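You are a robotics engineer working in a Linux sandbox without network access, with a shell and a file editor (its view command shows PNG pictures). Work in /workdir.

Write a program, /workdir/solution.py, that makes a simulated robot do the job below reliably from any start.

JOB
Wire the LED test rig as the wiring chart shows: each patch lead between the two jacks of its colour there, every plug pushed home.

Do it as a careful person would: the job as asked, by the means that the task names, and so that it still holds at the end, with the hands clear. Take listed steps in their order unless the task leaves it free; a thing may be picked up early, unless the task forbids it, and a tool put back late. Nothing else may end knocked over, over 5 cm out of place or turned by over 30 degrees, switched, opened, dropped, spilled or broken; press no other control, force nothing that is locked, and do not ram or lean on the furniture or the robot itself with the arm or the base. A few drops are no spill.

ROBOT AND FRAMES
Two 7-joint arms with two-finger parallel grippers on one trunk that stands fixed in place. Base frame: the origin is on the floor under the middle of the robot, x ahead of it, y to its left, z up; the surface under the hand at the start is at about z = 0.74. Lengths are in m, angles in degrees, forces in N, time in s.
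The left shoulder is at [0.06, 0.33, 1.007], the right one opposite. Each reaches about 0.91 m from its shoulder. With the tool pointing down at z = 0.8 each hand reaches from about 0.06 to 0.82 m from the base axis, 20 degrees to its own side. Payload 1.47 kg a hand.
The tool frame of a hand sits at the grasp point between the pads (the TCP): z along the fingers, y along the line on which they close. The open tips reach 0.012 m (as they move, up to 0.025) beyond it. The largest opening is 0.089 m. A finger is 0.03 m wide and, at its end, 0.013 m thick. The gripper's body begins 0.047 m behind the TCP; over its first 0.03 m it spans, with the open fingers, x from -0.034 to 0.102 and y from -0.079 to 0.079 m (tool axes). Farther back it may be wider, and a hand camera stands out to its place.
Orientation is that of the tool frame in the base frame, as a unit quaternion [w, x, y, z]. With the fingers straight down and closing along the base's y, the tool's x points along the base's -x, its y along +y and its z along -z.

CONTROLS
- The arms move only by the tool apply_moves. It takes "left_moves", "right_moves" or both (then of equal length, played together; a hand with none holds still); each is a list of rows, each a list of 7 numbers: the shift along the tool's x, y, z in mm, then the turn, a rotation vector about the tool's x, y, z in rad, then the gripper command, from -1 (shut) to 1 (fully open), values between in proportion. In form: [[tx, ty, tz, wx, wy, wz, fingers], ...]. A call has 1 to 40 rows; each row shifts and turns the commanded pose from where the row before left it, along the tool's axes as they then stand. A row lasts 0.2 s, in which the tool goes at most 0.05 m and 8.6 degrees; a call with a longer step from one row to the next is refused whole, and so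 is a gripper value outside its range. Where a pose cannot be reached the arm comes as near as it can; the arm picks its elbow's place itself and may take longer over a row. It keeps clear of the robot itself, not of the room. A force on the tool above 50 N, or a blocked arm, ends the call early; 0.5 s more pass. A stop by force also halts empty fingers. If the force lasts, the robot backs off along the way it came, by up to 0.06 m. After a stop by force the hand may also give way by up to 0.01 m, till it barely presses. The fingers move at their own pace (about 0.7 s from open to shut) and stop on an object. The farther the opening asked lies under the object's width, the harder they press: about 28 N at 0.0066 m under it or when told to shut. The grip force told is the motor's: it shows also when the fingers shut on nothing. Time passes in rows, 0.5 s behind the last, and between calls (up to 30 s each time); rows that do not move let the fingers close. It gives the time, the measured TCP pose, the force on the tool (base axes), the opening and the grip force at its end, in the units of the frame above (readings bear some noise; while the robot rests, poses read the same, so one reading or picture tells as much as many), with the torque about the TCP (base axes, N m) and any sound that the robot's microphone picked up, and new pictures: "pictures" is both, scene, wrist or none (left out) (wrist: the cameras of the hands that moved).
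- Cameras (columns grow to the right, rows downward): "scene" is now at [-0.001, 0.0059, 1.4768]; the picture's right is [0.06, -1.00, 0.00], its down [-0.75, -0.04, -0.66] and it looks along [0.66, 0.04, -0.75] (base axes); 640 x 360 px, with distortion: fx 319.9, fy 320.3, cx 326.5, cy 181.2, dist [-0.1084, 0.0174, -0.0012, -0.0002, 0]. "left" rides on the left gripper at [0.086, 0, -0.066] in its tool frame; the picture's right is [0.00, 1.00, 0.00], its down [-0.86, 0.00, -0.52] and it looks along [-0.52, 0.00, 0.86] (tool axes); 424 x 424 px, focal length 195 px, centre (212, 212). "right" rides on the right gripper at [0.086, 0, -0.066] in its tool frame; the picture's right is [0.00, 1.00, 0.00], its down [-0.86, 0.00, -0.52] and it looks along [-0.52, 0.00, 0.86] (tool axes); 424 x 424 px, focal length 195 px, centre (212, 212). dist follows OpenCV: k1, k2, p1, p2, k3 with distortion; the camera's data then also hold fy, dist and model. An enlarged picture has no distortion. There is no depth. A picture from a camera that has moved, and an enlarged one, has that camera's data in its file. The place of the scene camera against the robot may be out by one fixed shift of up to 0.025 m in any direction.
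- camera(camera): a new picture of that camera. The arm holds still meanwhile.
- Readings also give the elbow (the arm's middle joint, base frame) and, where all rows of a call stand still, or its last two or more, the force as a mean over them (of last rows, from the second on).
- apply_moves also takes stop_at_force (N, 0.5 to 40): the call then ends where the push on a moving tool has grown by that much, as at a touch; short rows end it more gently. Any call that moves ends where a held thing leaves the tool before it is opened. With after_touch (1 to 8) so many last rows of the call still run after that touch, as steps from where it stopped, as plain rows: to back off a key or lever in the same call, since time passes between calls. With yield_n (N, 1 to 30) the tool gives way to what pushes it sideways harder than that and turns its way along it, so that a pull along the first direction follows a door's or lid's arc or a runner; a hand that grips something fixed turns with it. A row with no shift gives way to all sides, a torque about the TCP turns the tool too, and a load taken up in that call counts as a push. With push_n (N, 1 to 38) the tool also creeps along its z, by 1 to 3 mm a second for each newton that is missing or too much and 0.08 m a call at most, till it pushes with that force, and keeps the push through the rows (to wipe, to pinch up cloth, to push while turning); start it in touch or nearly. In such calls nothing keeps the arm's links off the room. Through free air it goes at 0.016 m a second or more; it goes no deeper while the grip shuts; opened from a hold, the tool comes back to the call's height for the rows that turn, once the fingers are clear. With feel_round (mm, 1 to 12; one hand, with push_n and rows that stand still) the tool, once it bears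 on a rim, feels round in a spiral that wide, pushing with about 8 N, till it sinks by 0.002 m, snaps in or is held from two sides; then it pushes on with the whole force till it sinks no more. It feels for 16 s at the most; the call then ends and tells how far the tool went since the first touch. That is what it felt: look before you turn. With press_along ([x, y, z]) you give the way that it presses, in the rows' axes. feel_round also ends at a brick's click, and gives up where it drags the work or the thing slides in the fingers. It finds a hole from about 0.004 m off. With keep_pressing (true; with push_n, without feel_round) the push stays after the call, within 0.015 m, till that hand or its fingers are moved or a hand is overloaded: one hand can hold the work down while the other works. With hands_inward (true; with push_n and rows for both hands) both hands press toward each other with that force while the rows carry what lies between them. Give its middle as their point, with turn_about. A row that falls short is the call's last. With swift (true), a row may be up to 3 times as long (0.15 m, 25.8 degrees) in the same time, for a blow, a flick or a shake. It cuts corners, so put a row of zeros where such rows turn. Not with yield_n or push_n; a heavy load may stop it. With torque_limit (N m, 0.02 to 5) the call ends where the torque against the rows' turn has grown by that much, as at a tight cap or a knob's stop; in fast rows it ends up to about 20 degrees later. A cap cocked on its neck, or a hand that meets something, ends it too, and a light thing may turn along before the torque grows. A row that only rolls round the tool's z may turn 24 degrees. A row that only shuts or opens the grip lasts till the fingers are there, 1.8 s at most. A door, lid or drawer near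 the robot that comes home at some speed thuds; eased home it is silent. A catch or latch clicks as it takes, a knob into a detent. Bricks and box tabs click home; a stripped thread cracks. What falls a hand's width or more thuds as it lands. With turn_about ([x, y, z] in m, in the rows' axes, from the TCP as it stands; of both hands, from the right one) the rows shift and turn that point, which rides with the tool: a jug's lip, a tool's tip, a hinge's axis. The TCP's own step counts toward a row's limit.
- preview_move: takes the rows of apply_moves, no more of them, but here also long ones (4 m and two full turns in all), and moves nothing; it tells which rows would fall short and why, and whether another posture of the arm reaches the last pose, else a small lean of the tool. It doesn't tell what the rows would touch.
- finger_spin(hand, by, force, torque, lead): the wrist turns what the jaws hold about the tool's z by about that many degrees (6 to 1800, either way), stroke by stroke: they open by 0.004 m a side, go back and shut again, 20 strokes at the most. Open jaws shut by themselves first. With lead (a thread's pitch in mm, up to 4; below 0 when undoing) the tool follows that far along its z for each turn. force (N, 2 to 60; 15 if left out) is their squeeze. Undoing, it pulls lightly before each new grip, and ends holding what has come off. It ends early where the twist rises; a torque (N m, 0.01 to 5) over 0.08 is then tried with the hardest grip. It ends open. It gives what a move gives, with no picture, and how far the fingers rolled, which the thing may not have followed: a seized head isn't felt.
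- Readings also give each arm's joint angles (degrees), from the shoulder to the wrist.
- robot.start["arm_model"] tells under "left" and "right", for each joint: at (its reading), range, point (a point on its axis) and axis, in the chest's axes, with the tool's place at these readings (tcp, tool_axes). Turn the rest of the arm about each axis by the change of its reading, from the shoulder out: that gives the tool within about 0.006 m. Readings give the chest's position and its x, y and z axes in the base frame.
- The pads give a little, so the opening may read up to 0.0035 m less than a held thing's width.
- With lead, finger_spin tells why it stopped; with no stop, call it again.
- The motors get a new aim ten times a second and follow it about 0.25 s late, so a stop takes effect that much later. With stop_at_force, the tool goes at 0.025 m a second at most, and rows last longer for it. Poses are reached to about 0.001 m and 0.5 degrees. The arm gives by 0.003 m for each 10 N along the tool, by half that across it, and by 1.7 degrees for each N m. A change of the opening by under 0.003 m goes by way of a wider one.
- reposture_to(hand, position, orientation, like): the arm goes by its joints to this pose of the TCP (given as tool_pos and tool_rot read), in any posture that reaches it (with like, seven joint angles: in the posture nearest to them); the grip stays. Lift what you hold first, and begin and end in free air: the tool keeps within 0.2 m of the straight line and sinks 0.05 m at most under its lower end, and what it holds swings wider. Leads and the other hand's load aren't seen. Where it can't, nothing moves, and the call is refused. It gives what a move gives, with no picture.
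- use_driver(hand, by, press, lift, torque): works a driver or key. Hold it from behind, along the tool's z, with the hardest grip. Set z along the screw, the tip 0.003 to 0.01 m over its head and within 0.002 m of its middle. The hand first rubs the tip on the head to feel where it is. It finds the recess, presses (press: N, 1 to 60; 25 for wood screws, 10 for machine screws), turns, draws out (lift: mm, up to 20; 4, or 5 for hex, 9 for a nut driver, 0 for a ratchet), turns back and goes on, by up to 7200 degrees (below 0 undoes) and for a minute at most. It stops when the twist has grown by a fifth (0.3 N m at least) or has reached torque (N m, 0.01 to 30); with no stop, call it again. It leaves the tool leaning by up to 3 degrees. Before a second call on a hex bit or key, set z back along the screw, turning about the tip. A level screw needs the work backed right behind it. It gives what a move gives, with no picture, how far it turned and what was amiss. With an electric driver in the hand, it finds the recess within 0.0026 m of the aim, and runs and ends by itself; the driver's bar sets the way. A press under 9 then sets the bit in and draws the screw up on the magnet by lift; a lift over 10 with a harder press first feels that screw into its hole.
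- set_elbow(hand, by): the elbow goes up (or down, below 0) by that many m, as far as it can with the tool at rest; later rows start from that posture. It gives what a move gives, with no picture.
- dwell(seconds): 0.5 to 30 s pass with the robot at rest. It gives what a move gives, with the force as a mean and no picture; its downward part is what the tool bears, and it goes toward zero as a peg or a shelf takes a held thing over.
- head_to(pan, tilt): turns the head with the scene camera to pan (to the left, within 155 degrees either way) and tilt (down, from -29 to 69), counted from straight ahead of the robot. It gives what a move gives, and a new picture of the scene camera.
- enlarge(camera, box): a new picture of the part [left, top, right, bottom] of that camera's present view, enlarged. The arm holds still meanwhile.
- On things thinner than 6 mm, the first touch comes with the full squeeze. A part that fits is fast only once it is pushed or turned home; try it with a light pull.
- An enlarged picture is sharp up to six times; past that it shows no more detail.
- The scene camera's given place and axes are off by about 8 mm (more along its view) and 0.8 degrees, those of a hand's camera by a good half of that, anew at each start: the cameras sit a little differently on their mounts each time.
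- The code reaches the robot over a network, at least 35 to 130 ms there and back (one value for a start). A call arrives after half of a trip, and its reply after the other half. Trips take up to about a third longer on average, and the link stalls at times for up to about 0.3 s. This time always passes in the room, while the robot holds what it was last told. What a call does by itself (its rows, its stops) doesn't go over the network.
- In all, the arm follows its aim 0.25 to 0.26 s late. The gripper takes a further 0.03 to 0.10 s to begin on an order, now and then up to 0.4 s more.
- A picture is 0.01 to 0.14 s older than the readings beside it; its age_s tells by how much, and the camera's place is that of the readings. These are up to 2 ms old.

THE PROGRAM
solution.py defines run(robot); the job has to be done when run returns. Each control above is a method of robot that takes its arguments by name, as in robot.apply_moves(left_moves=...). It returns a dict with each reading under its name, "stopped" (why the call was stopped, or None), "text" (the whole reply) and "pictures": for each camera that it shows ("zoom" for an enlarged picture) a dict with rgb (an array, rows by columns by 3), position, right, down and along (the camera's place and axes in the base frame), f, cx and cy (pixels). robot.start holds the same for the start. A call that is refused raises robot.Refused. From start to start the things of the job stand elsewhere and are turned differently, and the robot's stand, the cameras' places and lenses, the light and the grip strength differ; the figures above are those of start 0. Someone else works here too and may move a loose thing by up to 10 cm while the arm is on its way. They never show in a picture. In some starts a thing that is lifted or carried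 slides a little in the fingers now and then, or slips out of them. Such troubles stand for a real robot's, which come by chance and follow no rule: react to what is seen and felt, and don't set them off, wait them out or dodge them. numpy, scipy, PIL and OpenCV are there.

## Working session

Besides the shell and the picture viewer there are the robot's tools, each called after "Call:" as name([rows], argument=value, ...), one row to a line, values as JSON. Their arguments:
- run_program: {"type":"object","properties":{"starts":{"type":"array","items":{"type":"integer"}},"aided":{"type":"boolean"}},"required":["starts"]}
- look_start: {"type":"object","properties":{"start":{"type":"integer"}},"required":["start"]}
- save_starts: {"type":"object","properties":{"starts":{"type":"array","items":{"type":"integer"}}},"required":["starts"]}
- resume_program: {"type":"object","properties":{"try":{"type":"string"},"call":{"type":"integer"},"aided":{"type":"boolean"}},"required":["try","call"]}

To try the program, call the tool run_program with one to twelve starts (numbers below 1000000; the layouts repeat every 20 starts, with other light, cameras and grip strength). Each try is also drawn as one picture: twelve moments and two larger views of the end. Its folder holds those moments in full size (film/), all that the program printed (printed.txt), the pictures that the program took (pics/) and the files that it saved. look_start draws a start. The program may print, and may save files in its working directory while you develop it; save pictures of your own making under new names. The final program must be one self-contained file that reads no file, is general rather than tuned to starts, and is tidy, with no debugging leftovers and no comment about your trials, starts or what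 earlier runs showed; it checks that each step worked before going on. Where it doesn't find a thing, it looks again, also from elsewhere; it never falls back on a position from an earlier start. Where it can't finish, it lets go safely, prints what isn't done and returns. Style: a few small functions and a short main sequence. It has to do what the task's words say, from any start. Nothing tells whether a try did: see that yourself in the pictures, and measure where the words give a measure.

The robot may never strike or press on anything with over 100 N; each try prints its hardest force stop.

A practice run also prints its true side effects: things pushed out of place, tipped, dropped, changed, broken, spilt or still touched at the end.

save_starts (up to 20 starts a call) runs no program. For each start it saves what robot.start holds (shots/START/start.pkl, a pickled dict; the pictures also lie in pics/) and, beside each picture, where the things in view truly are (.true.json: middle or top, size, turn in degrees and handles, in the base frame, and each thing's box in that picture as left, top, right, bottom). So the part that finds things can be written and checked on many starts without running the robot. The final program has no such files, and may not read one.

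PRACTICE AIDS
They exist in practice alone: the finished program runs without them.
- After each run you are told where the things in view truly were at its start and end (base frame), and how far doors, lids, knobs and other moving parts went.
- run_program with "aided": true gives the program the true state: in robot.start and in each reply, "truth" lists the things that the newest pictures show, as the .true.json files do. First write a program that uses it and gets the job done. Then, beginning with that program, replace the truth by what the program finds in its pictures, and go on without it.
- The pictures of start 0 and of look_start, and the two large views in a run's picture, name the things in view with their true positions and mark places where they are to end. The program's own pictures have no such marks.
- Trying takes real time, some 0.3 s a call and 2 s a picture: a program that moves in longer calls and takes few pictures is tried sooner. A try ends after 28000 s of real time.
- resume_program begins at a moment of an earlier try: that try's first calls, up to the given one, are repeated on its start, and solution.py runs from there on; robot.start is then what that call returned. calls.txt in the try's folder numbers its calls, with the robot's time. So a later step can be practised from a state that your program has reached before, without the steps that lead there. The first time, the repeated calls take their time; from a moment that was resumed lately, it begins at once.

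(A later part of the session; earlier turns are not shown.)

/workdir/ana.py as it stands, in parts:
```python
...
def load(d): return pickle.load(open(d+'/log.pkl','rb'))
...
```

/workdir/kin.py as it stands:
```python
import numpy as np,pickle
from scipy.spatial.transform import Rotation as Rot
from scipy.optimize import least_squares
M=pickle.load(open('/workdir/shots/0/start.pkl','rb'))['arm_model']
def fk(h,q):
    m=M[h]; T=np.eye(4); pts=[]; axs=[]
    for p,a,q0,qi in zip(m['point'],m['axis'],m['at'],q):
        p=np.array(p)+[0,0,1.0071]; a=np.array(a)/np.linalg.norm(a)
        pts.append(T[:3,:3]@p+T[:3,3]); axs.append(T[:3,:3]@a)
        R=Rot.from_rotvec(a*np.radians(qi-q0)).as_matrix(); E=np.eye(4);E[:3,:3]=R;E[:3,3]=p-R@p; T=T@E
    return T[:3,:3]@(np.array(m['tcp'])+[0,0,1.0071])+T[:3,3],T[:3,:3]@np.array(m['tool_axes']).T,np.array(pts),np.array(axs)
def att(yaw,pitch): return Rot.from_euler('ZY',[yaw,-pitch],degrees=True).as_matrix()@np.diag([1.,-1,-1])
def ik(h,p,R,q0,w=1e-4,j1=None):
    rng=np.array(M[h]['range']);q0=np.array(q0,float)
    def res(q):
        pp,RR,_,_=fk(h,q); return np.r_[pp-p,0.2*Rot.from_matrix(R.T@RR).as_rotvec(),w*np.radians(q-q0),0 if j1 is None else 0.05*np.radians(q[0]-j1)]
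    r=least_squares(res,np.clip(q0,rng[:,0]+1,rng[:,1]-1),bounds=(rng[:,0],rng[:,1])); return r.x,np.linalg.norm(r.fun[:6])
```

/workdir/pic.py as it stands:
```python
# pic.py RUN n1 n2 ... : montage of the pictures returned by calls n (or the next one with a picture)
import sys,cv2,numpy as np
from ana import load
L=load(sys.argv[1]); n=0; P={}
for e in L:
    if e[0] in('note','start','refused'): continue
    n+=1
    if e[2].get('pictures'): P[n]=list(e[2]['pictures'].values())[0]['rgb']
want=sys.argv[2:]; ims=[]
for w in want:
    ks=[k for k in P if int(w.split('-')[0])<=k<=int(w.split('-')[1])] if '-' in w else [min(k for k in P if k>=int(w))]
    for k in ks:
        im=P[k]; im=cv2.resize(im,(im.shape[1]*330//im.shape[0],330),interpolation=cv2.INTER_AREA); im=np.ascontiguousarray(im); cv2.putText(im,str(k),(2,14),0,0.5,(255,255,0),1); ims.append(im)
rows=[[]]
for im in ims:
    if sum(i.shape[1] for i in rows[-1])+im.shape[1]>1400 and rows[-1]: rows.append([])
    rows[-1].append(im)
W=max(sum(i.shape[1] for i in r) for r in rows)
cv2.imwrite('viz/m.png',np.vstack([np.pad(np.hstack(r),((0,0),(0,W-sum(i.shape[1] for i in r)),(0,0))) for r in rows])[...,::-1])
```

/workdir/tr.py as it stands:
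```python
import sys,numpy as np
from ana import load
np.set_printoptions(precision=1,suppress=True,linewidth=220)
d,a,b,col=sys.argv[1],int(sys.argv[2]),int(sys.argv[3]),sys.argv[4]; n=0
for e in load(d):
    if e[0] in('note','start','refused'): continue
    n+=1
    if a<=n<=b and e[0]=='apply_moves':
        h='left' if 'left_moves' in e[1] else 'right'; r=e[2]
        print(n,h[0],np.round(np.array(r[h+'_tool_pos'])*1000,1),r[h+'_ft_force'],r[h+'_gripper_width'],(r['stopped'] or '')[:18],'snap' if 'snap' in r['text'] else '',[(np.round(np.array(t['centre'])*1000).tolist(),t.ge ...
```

Call:
run_program(starts=[29,30,31,32,33,35], aided=true)

```text
start 29: the program ran to its end; ended at 742 s after 392 calls; force stops 0; side effects: none; picture: runs/024_start29/film.png
truly, at the start (base frame, m): red patch lead middle [0.482, -0.008, 0.743]; red banana plug middle [0.487, 0.184, 0.746], turned -82.0 degrees; red banana plug middle [0.477, -0.2, 0.746], turned -81.0 degrees; yellow patch lead middle [0.402, 0.011, 0.743]; yellow banana plug middle [0.396, 0.204, 0.746], turned -105.0 degrees; yellow banana plug middle [0.409, -0.181, 0.746], turned -77.0 degrees; green patch lead middle [0.535, 0.004, 0.743]; green banana plug middle [0.531, 0.197, 0.746], turned -76.0 degrees; green banana plug middle [0.538, -0.188, 0.746], turned -72.0 degrees; blue patch lead middle [0.45, -0.033, 0.743]; blue banana plug middle [0.454, 0.16, 0.746], turned -110.0 degrees; blue banana plug middle [0.445, -0.225, 0.746], turned -78.0 degrees; smoothing capacitor middle [0.415, 0.276, 0.765], turned -90.0 degrees; heat sink middle [0.495, 0.28, 0.791], turned -90.0 degrees; smoothing capacitor middle [0.415, 0.33, 0.765], turned -90.0 degrees; fuse carrier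 middle [0.495, 0.333, 0.765], turned -90.0 degrees
truly, at the end (base frame, m): red patch lead middle [0.601, 0.055, 0.84]; red banana plug middle [0.596, 0.163, 0.795], turned -6.0 degrees; red banana plug middle [0.596, -0.069, 0.795], turned -169.0 degrees; yellow patch lead middle [0.589, -0.195, 0.821]; yellow banana plug middle [0.596, -0.117, 0.795], turned -16.0 degrees; yellow banana plug middle [0.596, -0.185, 0.795], turned -178.0 degrees; green patch lead middle [0.61, -0.092, 0.849]; green banana plug middle [0.596, 0.047, 0.795], turned -11.0 degrees; green banana plug middle [0.596, -0.233, 0.795], turned -174.0 degrees; blue patch lead middle [0.581, 0.046, 0.825]; blue banana plug middle [0.596, 0.115, 0.795], turned -98.0 degrees; blue banana plug middle [0.596, -0.001, 0.795], turned -168.0 degrees; yellow duster middle [0.349, -0.441, 0.761]; cube relay middle [0.495, 0.384, 0.78], turned -90.0 degrees; square rectifier middle [0.415, 0.384, 0.755], turned -90.0 degrees; smoothing capacitor middle [0.415, 0.33, 0.765], turned -90.0 degrees
Trying again: the green plug slipped in the fingers.
Trying again: the blue plug slipped in the fingers.
All four leads are plugged in.

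start 30: the program ran to its end; ended at 1570 s after 834 calls; force stops 0; side effects: none; picture: runs/024_start30/film.png
truly, at the start (base frame, m): red patch lead middle [0.491, -0.102, 0.743]; red banana plug middle [0.49, 0.09, 0.746], turned -80.0 degrees; red banana plug middle [0.493, -0.295, 0.746], turned -79.0 degrees; yellow patch lead middle [0.412, -0.09, 0.743]; yellow banana plug middle [0.414, 0.102, 0.746], turned -107.0 degrees; yellow banana plug middle [0.411, -0.283, 0.746], turned -80.0 degrees; green patch lead middle [0.533, -0.11, 0.743]; green banana plug middle [0.527, 0.082, 0.746], turned -75.0 degrees; green banana plug middle [0.54, -0.303, 0.746], turned -71.0 degrees; blue patch lead middle [0.455, -0.128, 0.743]; blue banana plug middle [0.446, 0.065, 0.746], turned -106.0 degrees; blue banana plug middle [0.463, -0.32, 0.746], turned -74.0 degrees; heat sink middle [0.495, 0.18, 0.791], turned -90.0 degrees; smoothing capacitor middle [0.415, 0.176, 0.765], turned -90.0 degrees; smoothing capacitor middle [0.415, 0.23, 0.765], turned -90.0 degrees; fuse carrier middle [0.495, 0.233, 0.765], turned -90.0 degrees
truly, at the end (base frame, m): red patch lead middle [0.631, -0.06, 0.849]; red banana plug middle [0.596, 0.063, 0.795], turned -11.0 degrees; red banana plug middle [0.596, -0.169, 0.795], turned -173.0 degrees; yellow patch lead middle [0.59, -0.296, 0.821]; yellow banana plug middle [0.596, -0.217, 0.795], turned -16.0 degrees; yellow banana plug middle [0.596, -0.285, 0.795], turned -179.0 degrees; green patch lead middle [0.611, -0.191, 0.857]; green banana plug middle [0.596, -0.053, 0.795], turned -14.0 degrees; green banana plug middle [0.596, -0.333, 0.795], turned -179.0 degrees; blue patch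 lead middle [0.603, -0.074, 0.823]; blue banana plug middle [0.596, -0.101, 0.795], turned -80.0 degrees; blue banana plug middle [0.596, 0.015, 0.795], turned 14.0 degrees; yellow duster middle [0.349, -0.541, 0.761]; supply chassis middle [0.48, 0.475, 0.774], turned -90.0 degrees; cube relay middle [0.495, 0.284, 0.78], turned -90.0 degrees; square rectifier middle [0.415, 0.284, 0.755], turned -90.0 degrees
Trying again: the green plug slipped in the fingers.
Trying again: the green plug slipped in the fingers.
Trying again: the blue plug slipped in the fingers.
Trying again: the blue plug slipped in the fingers.
Trying again: a grasp was not found.
Trying again: a grasp was not found.
Trying again: a grasp was not found.
Trying again: a grasp was not found.
Trying again: the blue plug was not where it had been seen.
Trying again: the blue plug was not where it had been seen.
Trying again: the blue plug was not where it had been seen.
Trying again: a grasp was not found.
Trying again: the blue plug was not where it had been seen.
All four leads are plugged in.

start 31: the program ran to its end; ended at 802 s after 414 calls; force stops 0; side effects: none; picture: runs/024_start31/film.png
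truly, at the start (base frame, m): red patch lead middle [0.492, -0.09, 0.743]; red banana plug middle [0.487, 0.102, 0.746], turned -80.0 degrees; red banana plug middle [0.496, -0.283, 0.746], turned -78.0 degrees; yellow patch lead middle [0.393, -0.1, 0.743]; yellow banana plug middle [0.382, 0.092, 0.746], turned -103.0 degrees; yellow banana plug middle [0.403, -0.292, 0.746], turned -76.0 degrees; green patch lead middle [0.53, -0.068, 0.743]; green banana plug middle [0.52, 0.124, 0.746], turned -74.0 degrees; green banana plug middle [0.54, -0.261, 0.746], turned -70.0 degrees; blue patch lead middle [0.432, -0.031, 0.743]; blue banana plug middle [0.416, 0.161, 0.746], turned -104.0 degrees; blue banana plug middle [0.449, -0.223, 0.746], turned -72.0 degrees; heat sink middle [0.495, 0.23, 0.791], turned -90.0 degrees; smoothing capacitor middle [0.415, 0.226, 0.765], turned -90.0 degrees; fuse carrier middle [0.495, 0.283, 0.765], turned -90.0 degrees; smoothing capacitor middle [0.415, 0.28, 0.765], turned -90.0 degrees
truly, at the end (base frame, m): red patch lead middle [0.629, -0.004, 0.858]; red banana plug middle [0.596, 0.113, 0.795], turned -6.0 degrees; red banana plug middle [0.596, -0.119, 0.795], turned -170.0 degrees; yellow patch lead middle [0.589, -0.246, 0.821]; yellow banana plug middle [0.596, -0.167, 0.795], turned -15.0 degrees; yellow banana plug middle [0.596, -0.235, 0.795], turned -176.0 degrees; green patch lead middle [0.609, -0.142, 0.857]; green banana plug middle [0.596, -0.003, 0.795], turned -13.0 degrees; green banana plug middle [0.596, -0.283, 0.795], turned -178.0 degrees; blue patch lead middle [0.563, 0.024, 0.876]; blue banana plug middle [0.596, 0.065, 0.795], turned -76.0 degrees; blue banana plug middle [0.596,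 -0.051, 0.798], turned -104.0 degrees; yellow duster middle [0.349, -0.491, 0.761]; cube relay middle [0.495, 0.334, 0.78], turned -90.0 degrees; square rectifier middle [0.415, 0.334, 0.755], turned -90.0 degrees; smoothing capacitor middle [0.415, 0.28, 0.765], turned -90.0 degrees
Trying again: a grasp was not found.
Trying again: a grasp was not found.
All four leads are plugged in.

start 32: the program ran to its end; ended at 714 s after 377 calls; force stops 0; side effects: none; picture: runs/024_start32/film.png
truly, at the start (base frame, m): red patch lead middle [0.474, -0.062, 0.743]; red banana plug middle [0.474, 0.131, 0.746], turned -81.0 degrees; red banana plug middle [0.473, -0.254, 0.746], turned -79.0 degrees; yellow patch lead middle [0.412, -0.095, 0.743]; yellow banana plug middle [0.409, 0.097, 0.746], turned -106.0 degrees; yellow banana plug middle [0.414, -0.288, 0.746], turned -79.0 degrees; green patch lead middle [0.531, -0.039, 0.743]; green banana plug middle [0.543, 0.153, 0.746], turned -80.0 degrees; green banana plug middle [0.519, -0.231, 0.746], turned -76.0 degrees; blue patch lead middle [0.433, -0.031, 0.743]; blue banana plug middle [0.431, 0.162, 0.746], turned -108.0 degrees; blue banana plug middle [0.434, -0.223, 0.746], turned -76.0 degrees; heat sink middle [0.495, 0.23, 0.791], turned -90.0 degrees; smoothing capacitor middle [0.415, 0.226, 0.765], turned -90.0 degrees; smoothing capacitor middle [0.415, 0.28, 0.765], turned -90.0 degrees; fuse carrier middle [0.495, 0.283, 0.765], turned -90.0 degrees
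truly, at the end (base frame, m): red patch lead middle [0.632, -0.002, 0.859]; red banana plug middle [0.596, 0.113, 0.795], turned -9.0 degrees; red banana plug middle [0.596, -0.119, 0.795], turned -173.0 degrees; yellow patch lead middle [0.589, -0.244, 0.821]; yellow banana plug middle [0.596, -0.167, 0.795], turned -14.0 degrees; yellow banana plug middle [0.596, -0.235, 0.795], turned -176.0 degrees; green patch lead middle [0.612, -0.14, 0.856]; green banana plug middle [0.596, -0.003, 0.795], turned -14.0 degrees; green banana plug middle [0.596, -0.283, 0.795], turned -175.0 degrees; blue patch lead middle [0.617, -0.036, 0.853]; blue banana plug middle [0.596, 0.065, 0.795], turned -11.0 degrees; blue banana plug middle [0.596, -0.051, 0.795], turned -169.0 degrees; yellow duster middle [0.349, -0.491, 0.761]; cube relay middle [0.495, 0.334, 0.78], turned -90.0 degrees; square rectifier middle [0.415, 0.334, 0.755], turned -90.0 degrees; smoothing capacitor middle [0.415, 0.28, 0.765], turned -90.0 degrees
Trying again: the blue plug slipped in the fingers.
Trying again: the blue plug slipped in the fingers.
All four leads are plugged in.

start 33: the program ran to its end; ended at 2332 s after 1196 calls; force stops 0; side effects: none; picture: runs/024_start33/film.png
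truly, at the start (base frame, m): red patch lead middle [0.539, -0.145, 0.743]; red banana plug middle [0.534, 0.047, 0.746], turned -80.0 degrees; red banana plug middle [0.543, -0.338, 0.746], turned -78.0 degrees; yellow patch lead middle [0.446, -0.088, 0.743]; yellow banana plug middle [0.436, 0.104, 0.746], turned -103.0 degrees; yellow banana plug middle [0.456, -0.28, 0.746], turned -76.0 degrees; green patch lead middle [0.582, -0.11, 0.743]; green banana plug middle [0.579, 0.082, 0.746], turned -76.0 degrees; green banana plug middle [0.584, -0.303, 0.746], turned -72.0 degrees; blue patch lead middle [0.487, -0.148, 0.743]; blue banana plug middle [0.468, 0.043, 0.746], turned -103.0 degrees; blue banana plug middle [0.506, -0.34, 0.746], turned -71.0 degrees; heat sink middle [0.545, 0.18, 0.791], turned -90.0 degrees; smoothing capacitor middle [0.465, 0.176, 0.765], turned -90.0 degrees; smoothing capacitor middle [0.465, 0.23, 0.765], turned -90.0 degrees; fuse carrier middle [0.545, 0.233, 0.765], turned -90.0 degrees
truly, at the end (base frame, m): red patch lead middle [0.679, -0.063, 0.849]; red banana plug middle [0.646, 0.063, 0.795], turned -11.0 degrees; red banana plug middle [0.646, -0.169, 0.795], turned -174.0 degrees; yellow patch lead middle [0.679, -0.276, 0.886]; yellow banana plug middle [0.646, -0.217, 0.795], turned -14.0 degrees; yellow banana plug middle [0.646, -0.285, 0.795], turned -179.0 degrees; green patch lead middle [0.64, -0.142, 0.799]; green banana plug middle [0.737, -0.067, 0.763], turned 80.0 degrees; green banana plug middle [0.548, -0.241, 0.748], turned -94.0 degrees; blue patch lead middle [0.68, -0.039, 0.843]; blue banana plug middle [0.646, 0.015, 0.795], turned -10.0 degrees; blue banana plug middle [0.646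, -0.101, 0.795], turned -83.0 degrees; yellow duster middle [0.399, -0.541, 0.761]; square rectifier middle [0.465, 0.284, 0.755], turned -90.0 degrees; supply chassis middle [0.53, 0.475, 0.774], turned -90.0 degrees; cube relay middle [0.545, 0.284, 0.78], turned -90.0 degrees
Trying again: the blue plug slipped in the fingers.
Trying again: a plug was no longer in its jack.
Trying again: no loose green plug was found.
Trying again: no loose green plug was found.
Trying again: no loose green plug was found.
Trying again: a grasp was not found.
Trying again: a grasp was not found.
Trying again: a grasp was not found.
Not fully plugged in: green.

start 35: the program ran to its end; ended at 574 s after 316 calls; force stops 0; side effects: none; picture: runs/024_start35/film.png
truly, at the start (base frame, m): red patch lead middle [0.487, -0.028, 0.743]; red banana plug middle [0.489, 0.165, 0.746], turned -82.0 degrees; red banana plug middle [0.483, -0.22, 0.746], turned -80.0 degrees; yellow patch lead middle [0.396, -0.034, 0.743]; yellow banana plug middle [0.392, 0.158, 0.746], turned -105.0 degrees; yellow banana plug middle [0.401, -0.227, 0.746], turned -78.0 degrees; green patch lead middle [0.54, -0.022, 0.743]; green banana plug middle [0.544, 0.17, 0.746], turned -78.0 degrees; green banana plug middle [0.536, -0.214, 0.746], turned -74.0 degrees; blue patch lead middle [0.444, -0.073, 0.743]; blue banana plug middle [0.439, 0.119, 0.746], turned -107.0 degrees; blue banana plug middle [0.449, -0.265, 0.746], turned -75.0 degrees; heat sink middle [0.495, 0.23, 0.791], turned -90.0 degrees; smoothing capacitor middle [0.415, 0.226, 0.765], turned -90.0 degrees; fuse carrier middle [0.495, 0.283, 0.765], turned -90.0 degrees; smoothing capacitor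 middle [0.415, 0.28, 0.765], turned -90.0 degrees
truly, at the end (base frame, m): red patch lead middle [0.633, 0.004, 0.857]; red banana plug middle [0.596, 0.113, 0.795], turned -8.0 degrees; red banana plug middle [0.596, -0.119, 0.795], turned -173.0 degrees; yellow patch lead middle [0.59, -0.246, 0.821]; yellow banana plug middle [0.596, -0.167, 0.795], turned -15.0 degrees; yellow banana plug middle [0.596, -0.235, 0.795], turned -176.0 degrees; green patch lead middle [0.611, -0.142, 0.857]; green banana plug middle [0.596, -0.003, 0.795], turned -12.0 degrees; green banana plug middle [0.596, -0.283, 0.795], turned -178.0 degrees; blue patch lead middle [0.633, 0.029, 0.857]; blue banana plug middle [0.596, 0.065, 0.795], turned -10.0 degrees; blue banana plug middle [0.596, -0.051, 0.795], turned -169.0 degrees; yellow duster middle [0.349, -0.491, 0.761]; cube relay middle [0.495, 0.334, 0.78], turned -90.0 degrees; square rectifier middle [0.415, 0.334, 0.755], turned -90.0 degrees; smoothing capacitor middle [0.415, 0.28, 0.765], turned -90.0 degrees
Trying again: the yellow plug slipped in the fingers.
Trying again: the yellow plug slipped in the fingers.
All four leads are plugged in.
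```

```bash
cd /workdir && N=60 python3 rep.py runs/024_start31 | cut -c1-170; N=200 python3 rep.py runs/024_start33 | cut -c1-150 | awk '!/out of re/' | head -70
```

```text
== runs/024_start31 down [-1, 3, 2, 0, 0, -1, 0, 2, 1, 0, 0] tip [-12, -19, -11, -6, -18, -14, -18, -18, -18]
   55 ('green', 2) inject ('short',)
   55 ('green', 2) event grip higher
   58 l ('green', 2) SLID [-1.9  0.7  1.3] tilt 1 F [0.1, 0.1, 0.1] z 0.823
   116 r ('red', 4) SLID [-5.6 -0.1  2.4] tilt 5 F [-0.2, -0.6, 0.8] z 0.835
   116 ('red', 4) inject ('drop', 3, 6)
   150 ('red', 0) inject ('half',)
   155 ('red', 0) home ('red', 0, 0.68, -2)
   156 ('red', 0) home ('red', 0, 0.64, -2)
   159 l ('red', 0) left hand out of rea(row 1: the arm would meet the robot's body; short by 0.007 m and 
   160 ('red', 0) home ('red', 0, 0.8, 11)
   161 l ('red', 0) left hand out of rea(row 13: the arm would meet the robot's body; short by 0.007 m an
   164 ('red', 0) home ('red', 0, 0.72, 14)
   168 ('red', 0) home ('red', 0, 0.64, 11)
   172 ('red', 0) home ('red', 0, 0.57, -1)
   172 ('red', 0) event ('doubt', 0)
   175 l ('red', 0) SLID [ 3.2 -0.7  0.1] tilt 3 F [0.1, 2.7, -0.1] z 0.824
   237 ('blue', 1) event ('left', 0, -25.0, 0.013, array([-174.,  239.,  -41.]), 143, array([-170.,  200.,  -41.]))
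   248 ('blue', 1) inject ('drop', 4, 9)
   256 ('blue', 1) setback a grasp was not found
   267 ('blue', 1) setback a grasp was not found
   269 ('blue', 1) event ('start over', 'blue')
   273 r ('blue', 1) heard: pop
   274 r ('blue', 1) right hand out of re(row 36: the arm is stretched; short by 0.003 m and 2.0 degrees)
   275 r ('blue', 1) right hand out of re(row 1: the arm is stretched; short by 0.009 m and 6.0 degrees)
   276 r ('blue', 1) right hand out of re(row 1: the arm is stretched; short by 0.008 m and 6.0 degrees)
   280 r ('blue', 1) SLID [ 55.5 -28.3 -25.3] tilt 92 F [-0.7, 1.4, 0.1] z 0.772
   317 ('blue', 3) event grip higher
   349 ('blue', 1) home ('green', 2, 0.66, 2)
   350 ('blue', 1) home ('green', 2, 0.7, 0)
   379 ('yellow', 5) home ('green', 2, 0.66, 1)
   380 ('yellow', 5) home ('green', 2, 0.7, 0)
   409 ('yellow', 6) home ('green', 2, 0.65, 2)
   410 ('yellow', 6) home ('green', 2, 0.7, 0)
== runs/024_start33 down [2, 3, 5, 0, -1, 0, 1, 17, 1, -1, 0, 0, 1, -1, 0, 1, 1, 0, 1, 0, -1, 0, 0, 0, 0, 0, 0, 1, 0, 1, -1, 0, 0] tip [-17, -19, -18,
   196 ('blue', 3) inject ('drop', 14, 19)
   196 ('blue', 3) setback the blue plug slipped in the fingers
   201 ('blue', 3) home ('green', 2, 0.83, 7)
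   223 ('blue', 1) inject ('short',)
   223 ('blue', 1) event grip higher
   226 l ('blue', 1) SLID [-2.  -0.8  2. ] tilt 1 F [-0.1, 0.0, 0.0] z 0.822
   244 ('blue', 3) event ('replan', 1, array([-0.,  0., -0.]), array([-0.7, -0.7, -0. ]))
   246 r ('blue', 3) heard: pop
   250 ('blue', 3) event ('right', 0, 25.0, -0.001, array([-91., -34., -41.]), -134, array([-100.,  -30.,  -41.]))
   267 ('blue', 3) home ('green', 2, 0.0, 15)
   268 ('blue', 3) home ('green', 2, 0.0, 15)
   272 ('blue', 3) home ('green', 2, 0.0, 15)
   276 ('blue', 3) home ('green', 2, 0.0, 15)
   280 ('blue', 3) home ('green', 2, 0.0, 15)
   284 ('blue', 3) home ('green', 2, 0.0, 9)
   284 ('blue', 3) event ('doubt', 2)
   287 ('blue', 3) setback a plug was no longer in its jack
   323 ('blue', 3) inject ('half',)
   328 ('blue', 3) home ('blue', 3, 0.77, 10)
   329 ('blue', 3) home ('blue', 3, 0.75, 10)
   333 ('blue', 3) home ('blue', 3, 0.92, 8)
   337 ('blue', 3) home ('blue', 3, 0.82, 8)
   341 ('blue', 3) home ('blue', 3, 0.8, 9)
   345 ('blue', 3) home ('blue', 3, 0.81, 10)
   345 ('blue', 3) event ('doubt', 3)
   367 ('blue', 3) setback no loose green plug was found
   381 ('blue', 3) setback no loose green plug was found
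   395 ('blue', 3) setback no loose green plug was found
   409 ('blue', 3) event ('start over', 'green')
   413 r ('blue', 3) heard: pop
   438 ('green', 2) setback a grasp was not found
   452 ('green', 2) setback a grasp was not found
   488 ('yellow', 5) home ('red', 4, 0.65, -3)
   489 ('yellow', 5) home ('red', 4, 0.71, -2)
   529 ('yellow', 6) home ('red', 4, 0.66, -3)
   543 ('green', 2) setback a grasp was not found
   544 ('green', 2) home ('red', 4, 0.66, -3)
   559 ('green', 7) event ('right', 0, 25.0, -0.001, array([ -95., -165.,  -41.]), -86, array([-100., -100.,  -41.]))
   590 ('green', 7) event ('right', 0, 0, -0.002, array([-100., -101.,  -41.]), -94, array([-100., -100.,  -41.]))
   620 ('green', 7) event ('right', 0, 0, -0.001, array([ -98., -100.,  -41.]), -94, array([-100., -100.,  -41.]))
   651 ('green', 7) event ('right', 0, 0, -0.001, array([-100.,  -99.,  -41.]), -94, array([-100., -100.,  -41.]))
   684 ('green', 7) event ('right', 0, 0, -0.002, array([ -99., -100.,  -41.]), -96, array([-100., -100.,  -41.]))
   715 ('green', 7) event ('right', 0, 0, -0.002, array([ -97., -101.,  -41.]), -102, array([-100., -100.,  -41.]))
   747 ('green', 7) event ('right', 0, 0, -0.002, array([ -99., -102.,  -41.]), -94, array([-100., -100.,  -41.]))
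   778 ('green', 7) event ('right', 0, 25.0, -0.002, array([-99., -97., -41.]), -95, array([-100., -100.,  -41.]))
   810 ('green', 7) event ('right', 0, 0, -0.002, array([ -99., -100.,  -41.]), -94, array([-100., -100.,  -41.]))
   841 ('green', 7) event ('right', 0, 0, -0.001, array([ -99., -102.,  -41.]), -96, array([-100., -100.,  -41.]))
   871 ('green', 7) event ('right', 0, 0, -0.001, array([ -99., -100.,  -41.]), -94, array([-100., -100.,  -41.]))
   902 ('green', 7) event ('right', 0, 0, -0.001, array([-98., -99., -41.]), -94, array([-100., -100.,  -41.]))
   934 ('green', 7) event ('right', 0, 0, -0.001, array([ -99., -100.,  -41.]), -93, array([-100., -100.,  -41.]))
   964 ('green', 7) event ('right', 0, 0, -0.002, array([ -99., -100.,  -41.]), -97, array([-100., -100.,  -41.]))
   995 ('green', 7) event ('right', 0, 0, -0.002, array([ -99., -101.,  -41.]), -94, array([-100., -100.,  -41.]))
   1026 ('green', 7) event ('right', 0, 0, -0.001, array([-100., -101.,  -41.]), -99, array([-100., -100.,  -41.]))
   1057 ('green', 7) event ('right', 0, 0, -0.002, array([ -99., -100.,  -41.]), -103, array([-100., -100.,  -41.]))
   1088 ('green', 7) event ('right', 0, 0, -0.002, array([ -99., -100.,  -41.]), -97, array([-100., -100.,  -41.]))
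   1118 ('green', 7) event ('right', 0, 0, -0.001, array([-98., -99., -41.]), -96, array([-100., -100.,  -41.]))
   1149 ('green', 7) event ('right', 0, 0, -0.002, array([-99., -99., -41.]), -98, array([-100., -100.,  -41.]))
   1180 ('green', 7) event ('right', 0, 0, -0.002, array([ -99., -100.,  -41.]), -103, array([-100., -100.,  -41.]))
```

```bash
cd /workdir && python3 ana.py runs/024_start33 236 250 | cut -c1-130; python3 tr.py runs/024_start31 314 323 blue | cut -c1-180; python3 pic.py runs/024_start33 201 231 238 240 267 353 424 544 >/dev/null
```

```text
237 app r 7  t431 [ 565 -162  832] F [0 0 0] w22.0 [ 18  40   6  82 -13  82 -16] wz1086
   # 238 examined 0.96
239 app r 4  t433 [ 563 -160  790] F [0 0 1] w22.0 [ 18  42   7  85 -14  77 -17] wz1045
240 app r 3  t434 [ 564 -160  790] F [ 1 -1  3] w22.0 [ 18  42   6  85 -14  76 -16] wz1044
241 app r 3  t435 [ 565 -161  789] F [ 0 -1  4] w22.0 [ 18  42   6  85 -14  76 -17] wz1043
242 app r 3  t437 [ 564 -160  789] F [ 0 -1  5] w22.0 [ 18  42   6  85 -14  76 -16] wz1044
243 app r 7  stop_=5 t438 [ 564 -160  788] F [ 0 -1  1] w22.0 [ 18  42   7  86 -14  76 -16] wz1043 STOP 3: touch
   # 243 down [ 0.5  0.3 17.4]
244 app r 3  t439 [ 564 -160  788] F [1 1 1] w0.1 [ 18  42   7  85 -14  76 -16] wz1043
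   # 244 event ('replan', 1, array([-0.,  0., -0.]), array([-0.7, -0.7, -0. ]))
245 app r 3  t441 [ 564 -160  788] F [-1  0 -1] w22.0 [ 18  42   7  85 -14  76 -16] wz1043
246 app r 7  t443 [ 590 -134  868] F [0 0 0] w22.0 [ 20  45   7  68 -13  91 -18] wz1123 heard: pop
247 app r 14  t446 [ 486 -275  991] F [1 0 0] w22.0 [  7  -3   3 116  -5  74 -34] wz1244
248 rep r 0  t448 [ 380 -420 1020] F [ 0 -1 -1] w22.0 [  -5  -29   -9  135   -4   74 -102] wz1267
   # 250 event ('right', 0, 25.0, -0.001, array([-91., -34., -41.]), -134, array([-100.,  -30.,  -41.]))
314 r [571.4 -54.4 839.7] [-0.2, -0.1, 0.4] 0.0182   [([468.0, -202.0, 746.0], 90), ([595.0, -50.0, 819.0], 3)]
315 r [571.3 -55.8 838.1] [0.6, -0.4, -0.3] 0.0182   [([468.0, -202.0, 746.0], 90), ([595.0, -51.0, 818.0], 2)]
316 r [571.9 -55.5 829.9] [0.0, 1.5, -0.4] 0.0182 stopped in row 15   [([468.0, -202.0, 746.0], 90), ([596.0, -51.0, 809.0], 1)]
317 r [573.1 -54.8 818.8] [0.5, 1.1, -0.1] 0.0182 stopped in row 17   [([468.0, -202.0, 746.0], 90), ([597.0, -50.0, 799.0], 3)]
318 r [573.  -55.6 818.1] [0.1, 1.1, -0.2] 0.0215   [([468.0, -202.0, 746.0], 90), ([596.0, -51.0, 799.0], 1)]
319 r [571.8 -55.8 826. ] [0.3, 0.1, -0.1] 0.0215   [([468.0, -202.0, 746.0], 90), ([596.0, -51.0, 799.0], 1)]
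320 r [571.3 -55.3 826.1] [-1.7, 0.9, -0.4] 0.0152   [([468.0, -202.0, 746.0], 90), ([597.0, -51.0, 799.0], 2)]
321 r [572.1 -54.7 824.5] [-2.8, 0.2, -0.3] 0.0147 stopped in row 10   [([468.0, -202.0, 746.0], 90), ([597.0, -51.0, 798.0], 3)]
322 r [573.6 -54.6 824.9] [-0.1, -0.9, 0.0] 0.0211   [([468.0, -202.0, 746.0], 90), ([596.0, -51.0, 798.0], 1)]
323 r [492.9 -69.  862.8] [0.4, -1.0, 0.0] 0.0215   [([469.0, -202.0, 746.0], 90), ([596.0, -51.0, 798.0], 0)]
```

View /workdir/viz/m.png

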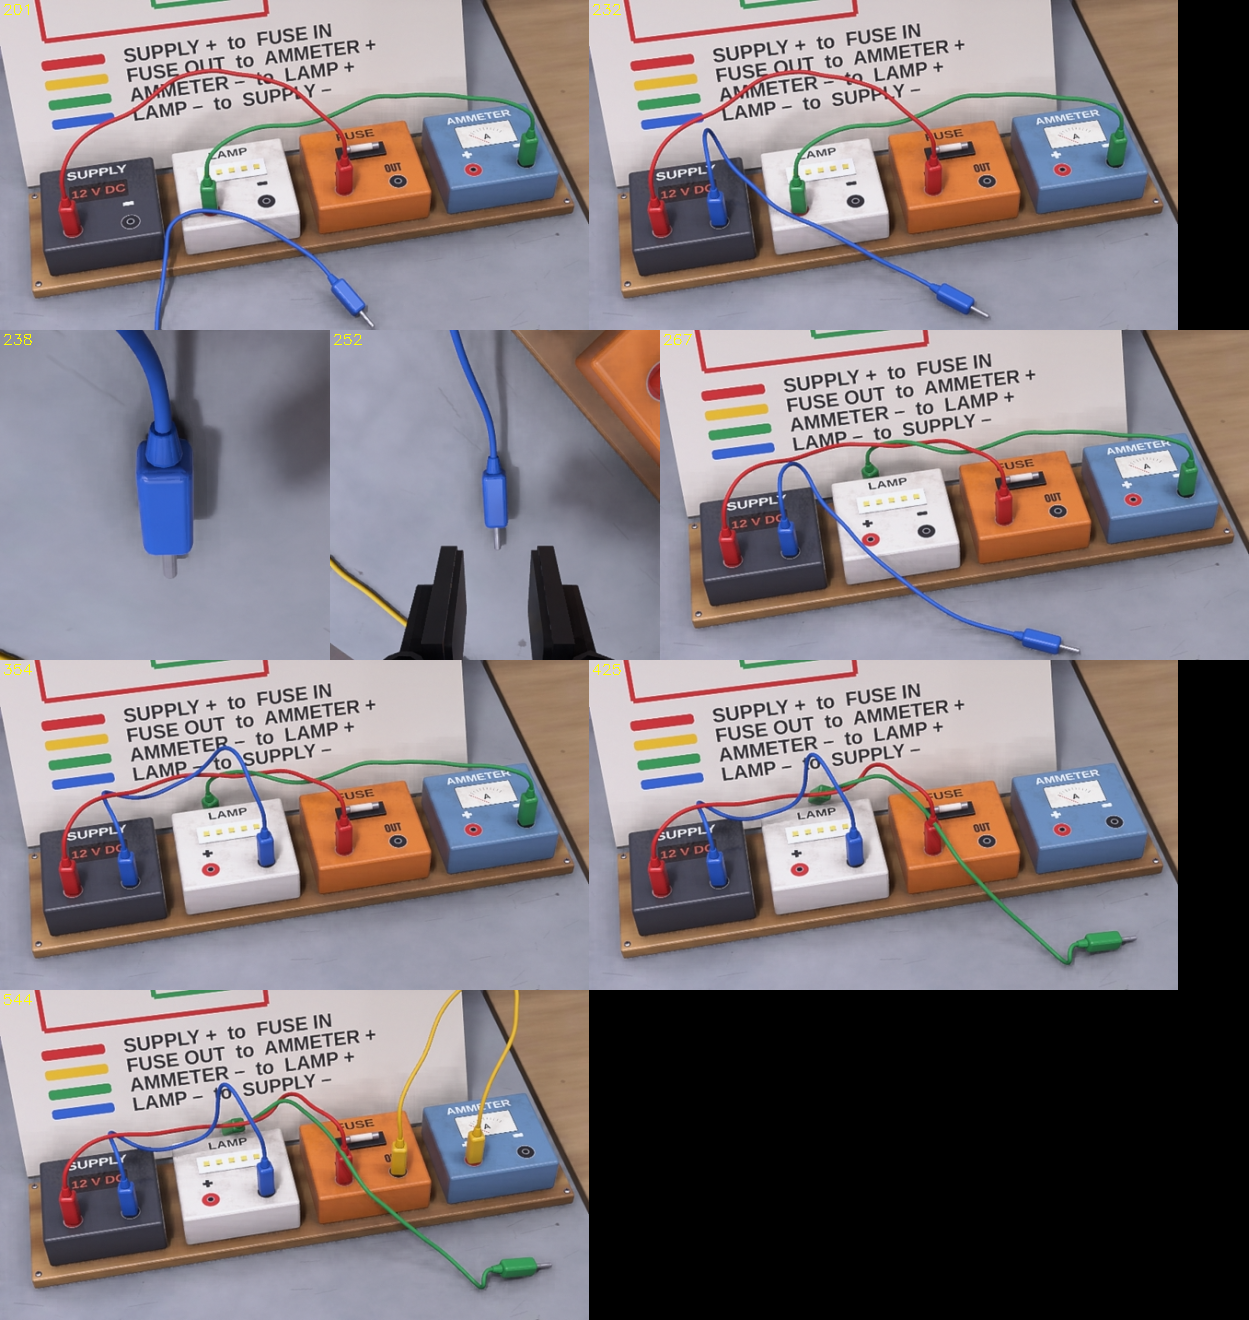

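```bash
cd /workdir && cat > camz.py <<'EOF'
import glob,numpy as np,collections
from ana import load
from scipy.spatial.transform import Rotation
out=[]
for d in sorted(glob.glob('runs/014_*')+glob.glob('runs/021_*')+glob.glob('runs/024_*')):
    L=load(d); J=[e[2]['jacks'] for e in L if e[0]=='note' and e[1]=='learned']; c=J[-1].mean(0); k=0; ex=None
    for e in L:
        if e[0]=='apply_moves': last=e
        if e[0]=='note' and e[1]=='job': job=e[2]['info']; k+=1
        if e[0]=='note' and e[1]=='examined': ex=e[2]['plug']
        if e[0]=='note' and e[1]=='down':
            h='left' if 'left_moves' in last[1] else 'right'; w,x,y,z=last[2][h+'_tool_rot']; R=Rotation.from_quat([x,y,z,w]).as_matrix()
            cam=np.array(last[2][h+'_tool_pos'])+R@[0.086,0,-0.066]-c
            if k>1: out.append((round(cam[0]*1000),round(cam[1]*1000),round(cam[2]*1000),d[5:],job,round(e[2]['err'][2]*1000)))
out.sort(reverse=True)
for o in out[:22]: print(o)
print(len(out))
EOF
python3 camz.py
```

```text
(50, 84, 92, '024_start29', ('green', 2), -1)
(49, -137, 28, '024_start30', ('green', 7), 7)
(27, -125, 12, '024_start30', ('green', 7), 0)
(-9, 50, 26, '024_start33', ('blue', 3), 17)
(-10, 200, 45, '024_start30', ('blue', 1), 2)
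(-25, -232, 23, '024_start30', ('blue', 3), 11)
(-32, 98, 25, '024_start30', ('blue', 1), 17)
(-34, -37, 45, '024_start32', ('blue', 3), -1)
(-35, 95, 7, '021_start28', ('red', 0), 0)
(-35, -46, 7, '024_start29', ('blue', 3), 0)
(-36, 161, 6, '014_start9', ('blue', 1), 1)
(-37, 160, 6, '021_start20', ('blue', 1), 0)
(-37, 18, 8, '024_start32', ('blue', 3), 0)
(-38, 99, 6, '024_start33', ('red', 0), -1)
(-38, 87, 7, '024_start31', ('red', 0), 0)
(-40, 123, 6, '024_start35', ('red', 0), 0)
(-41, 123, 7, '021_start20', ('red', 0), 0)
(-42, 120, 8, '014_start9', ('red', 0), 0)
(-42, -87, 10, '024_start29', ('green', 7), 3)
(-42, -114, 57, '024_start30', ('blue', 3), 1)
(-43, 120, 6, '014_start10', ('red', 0), 0)
(-43, 116, 6, '024_start30', ('red', 0), -1)
199
```

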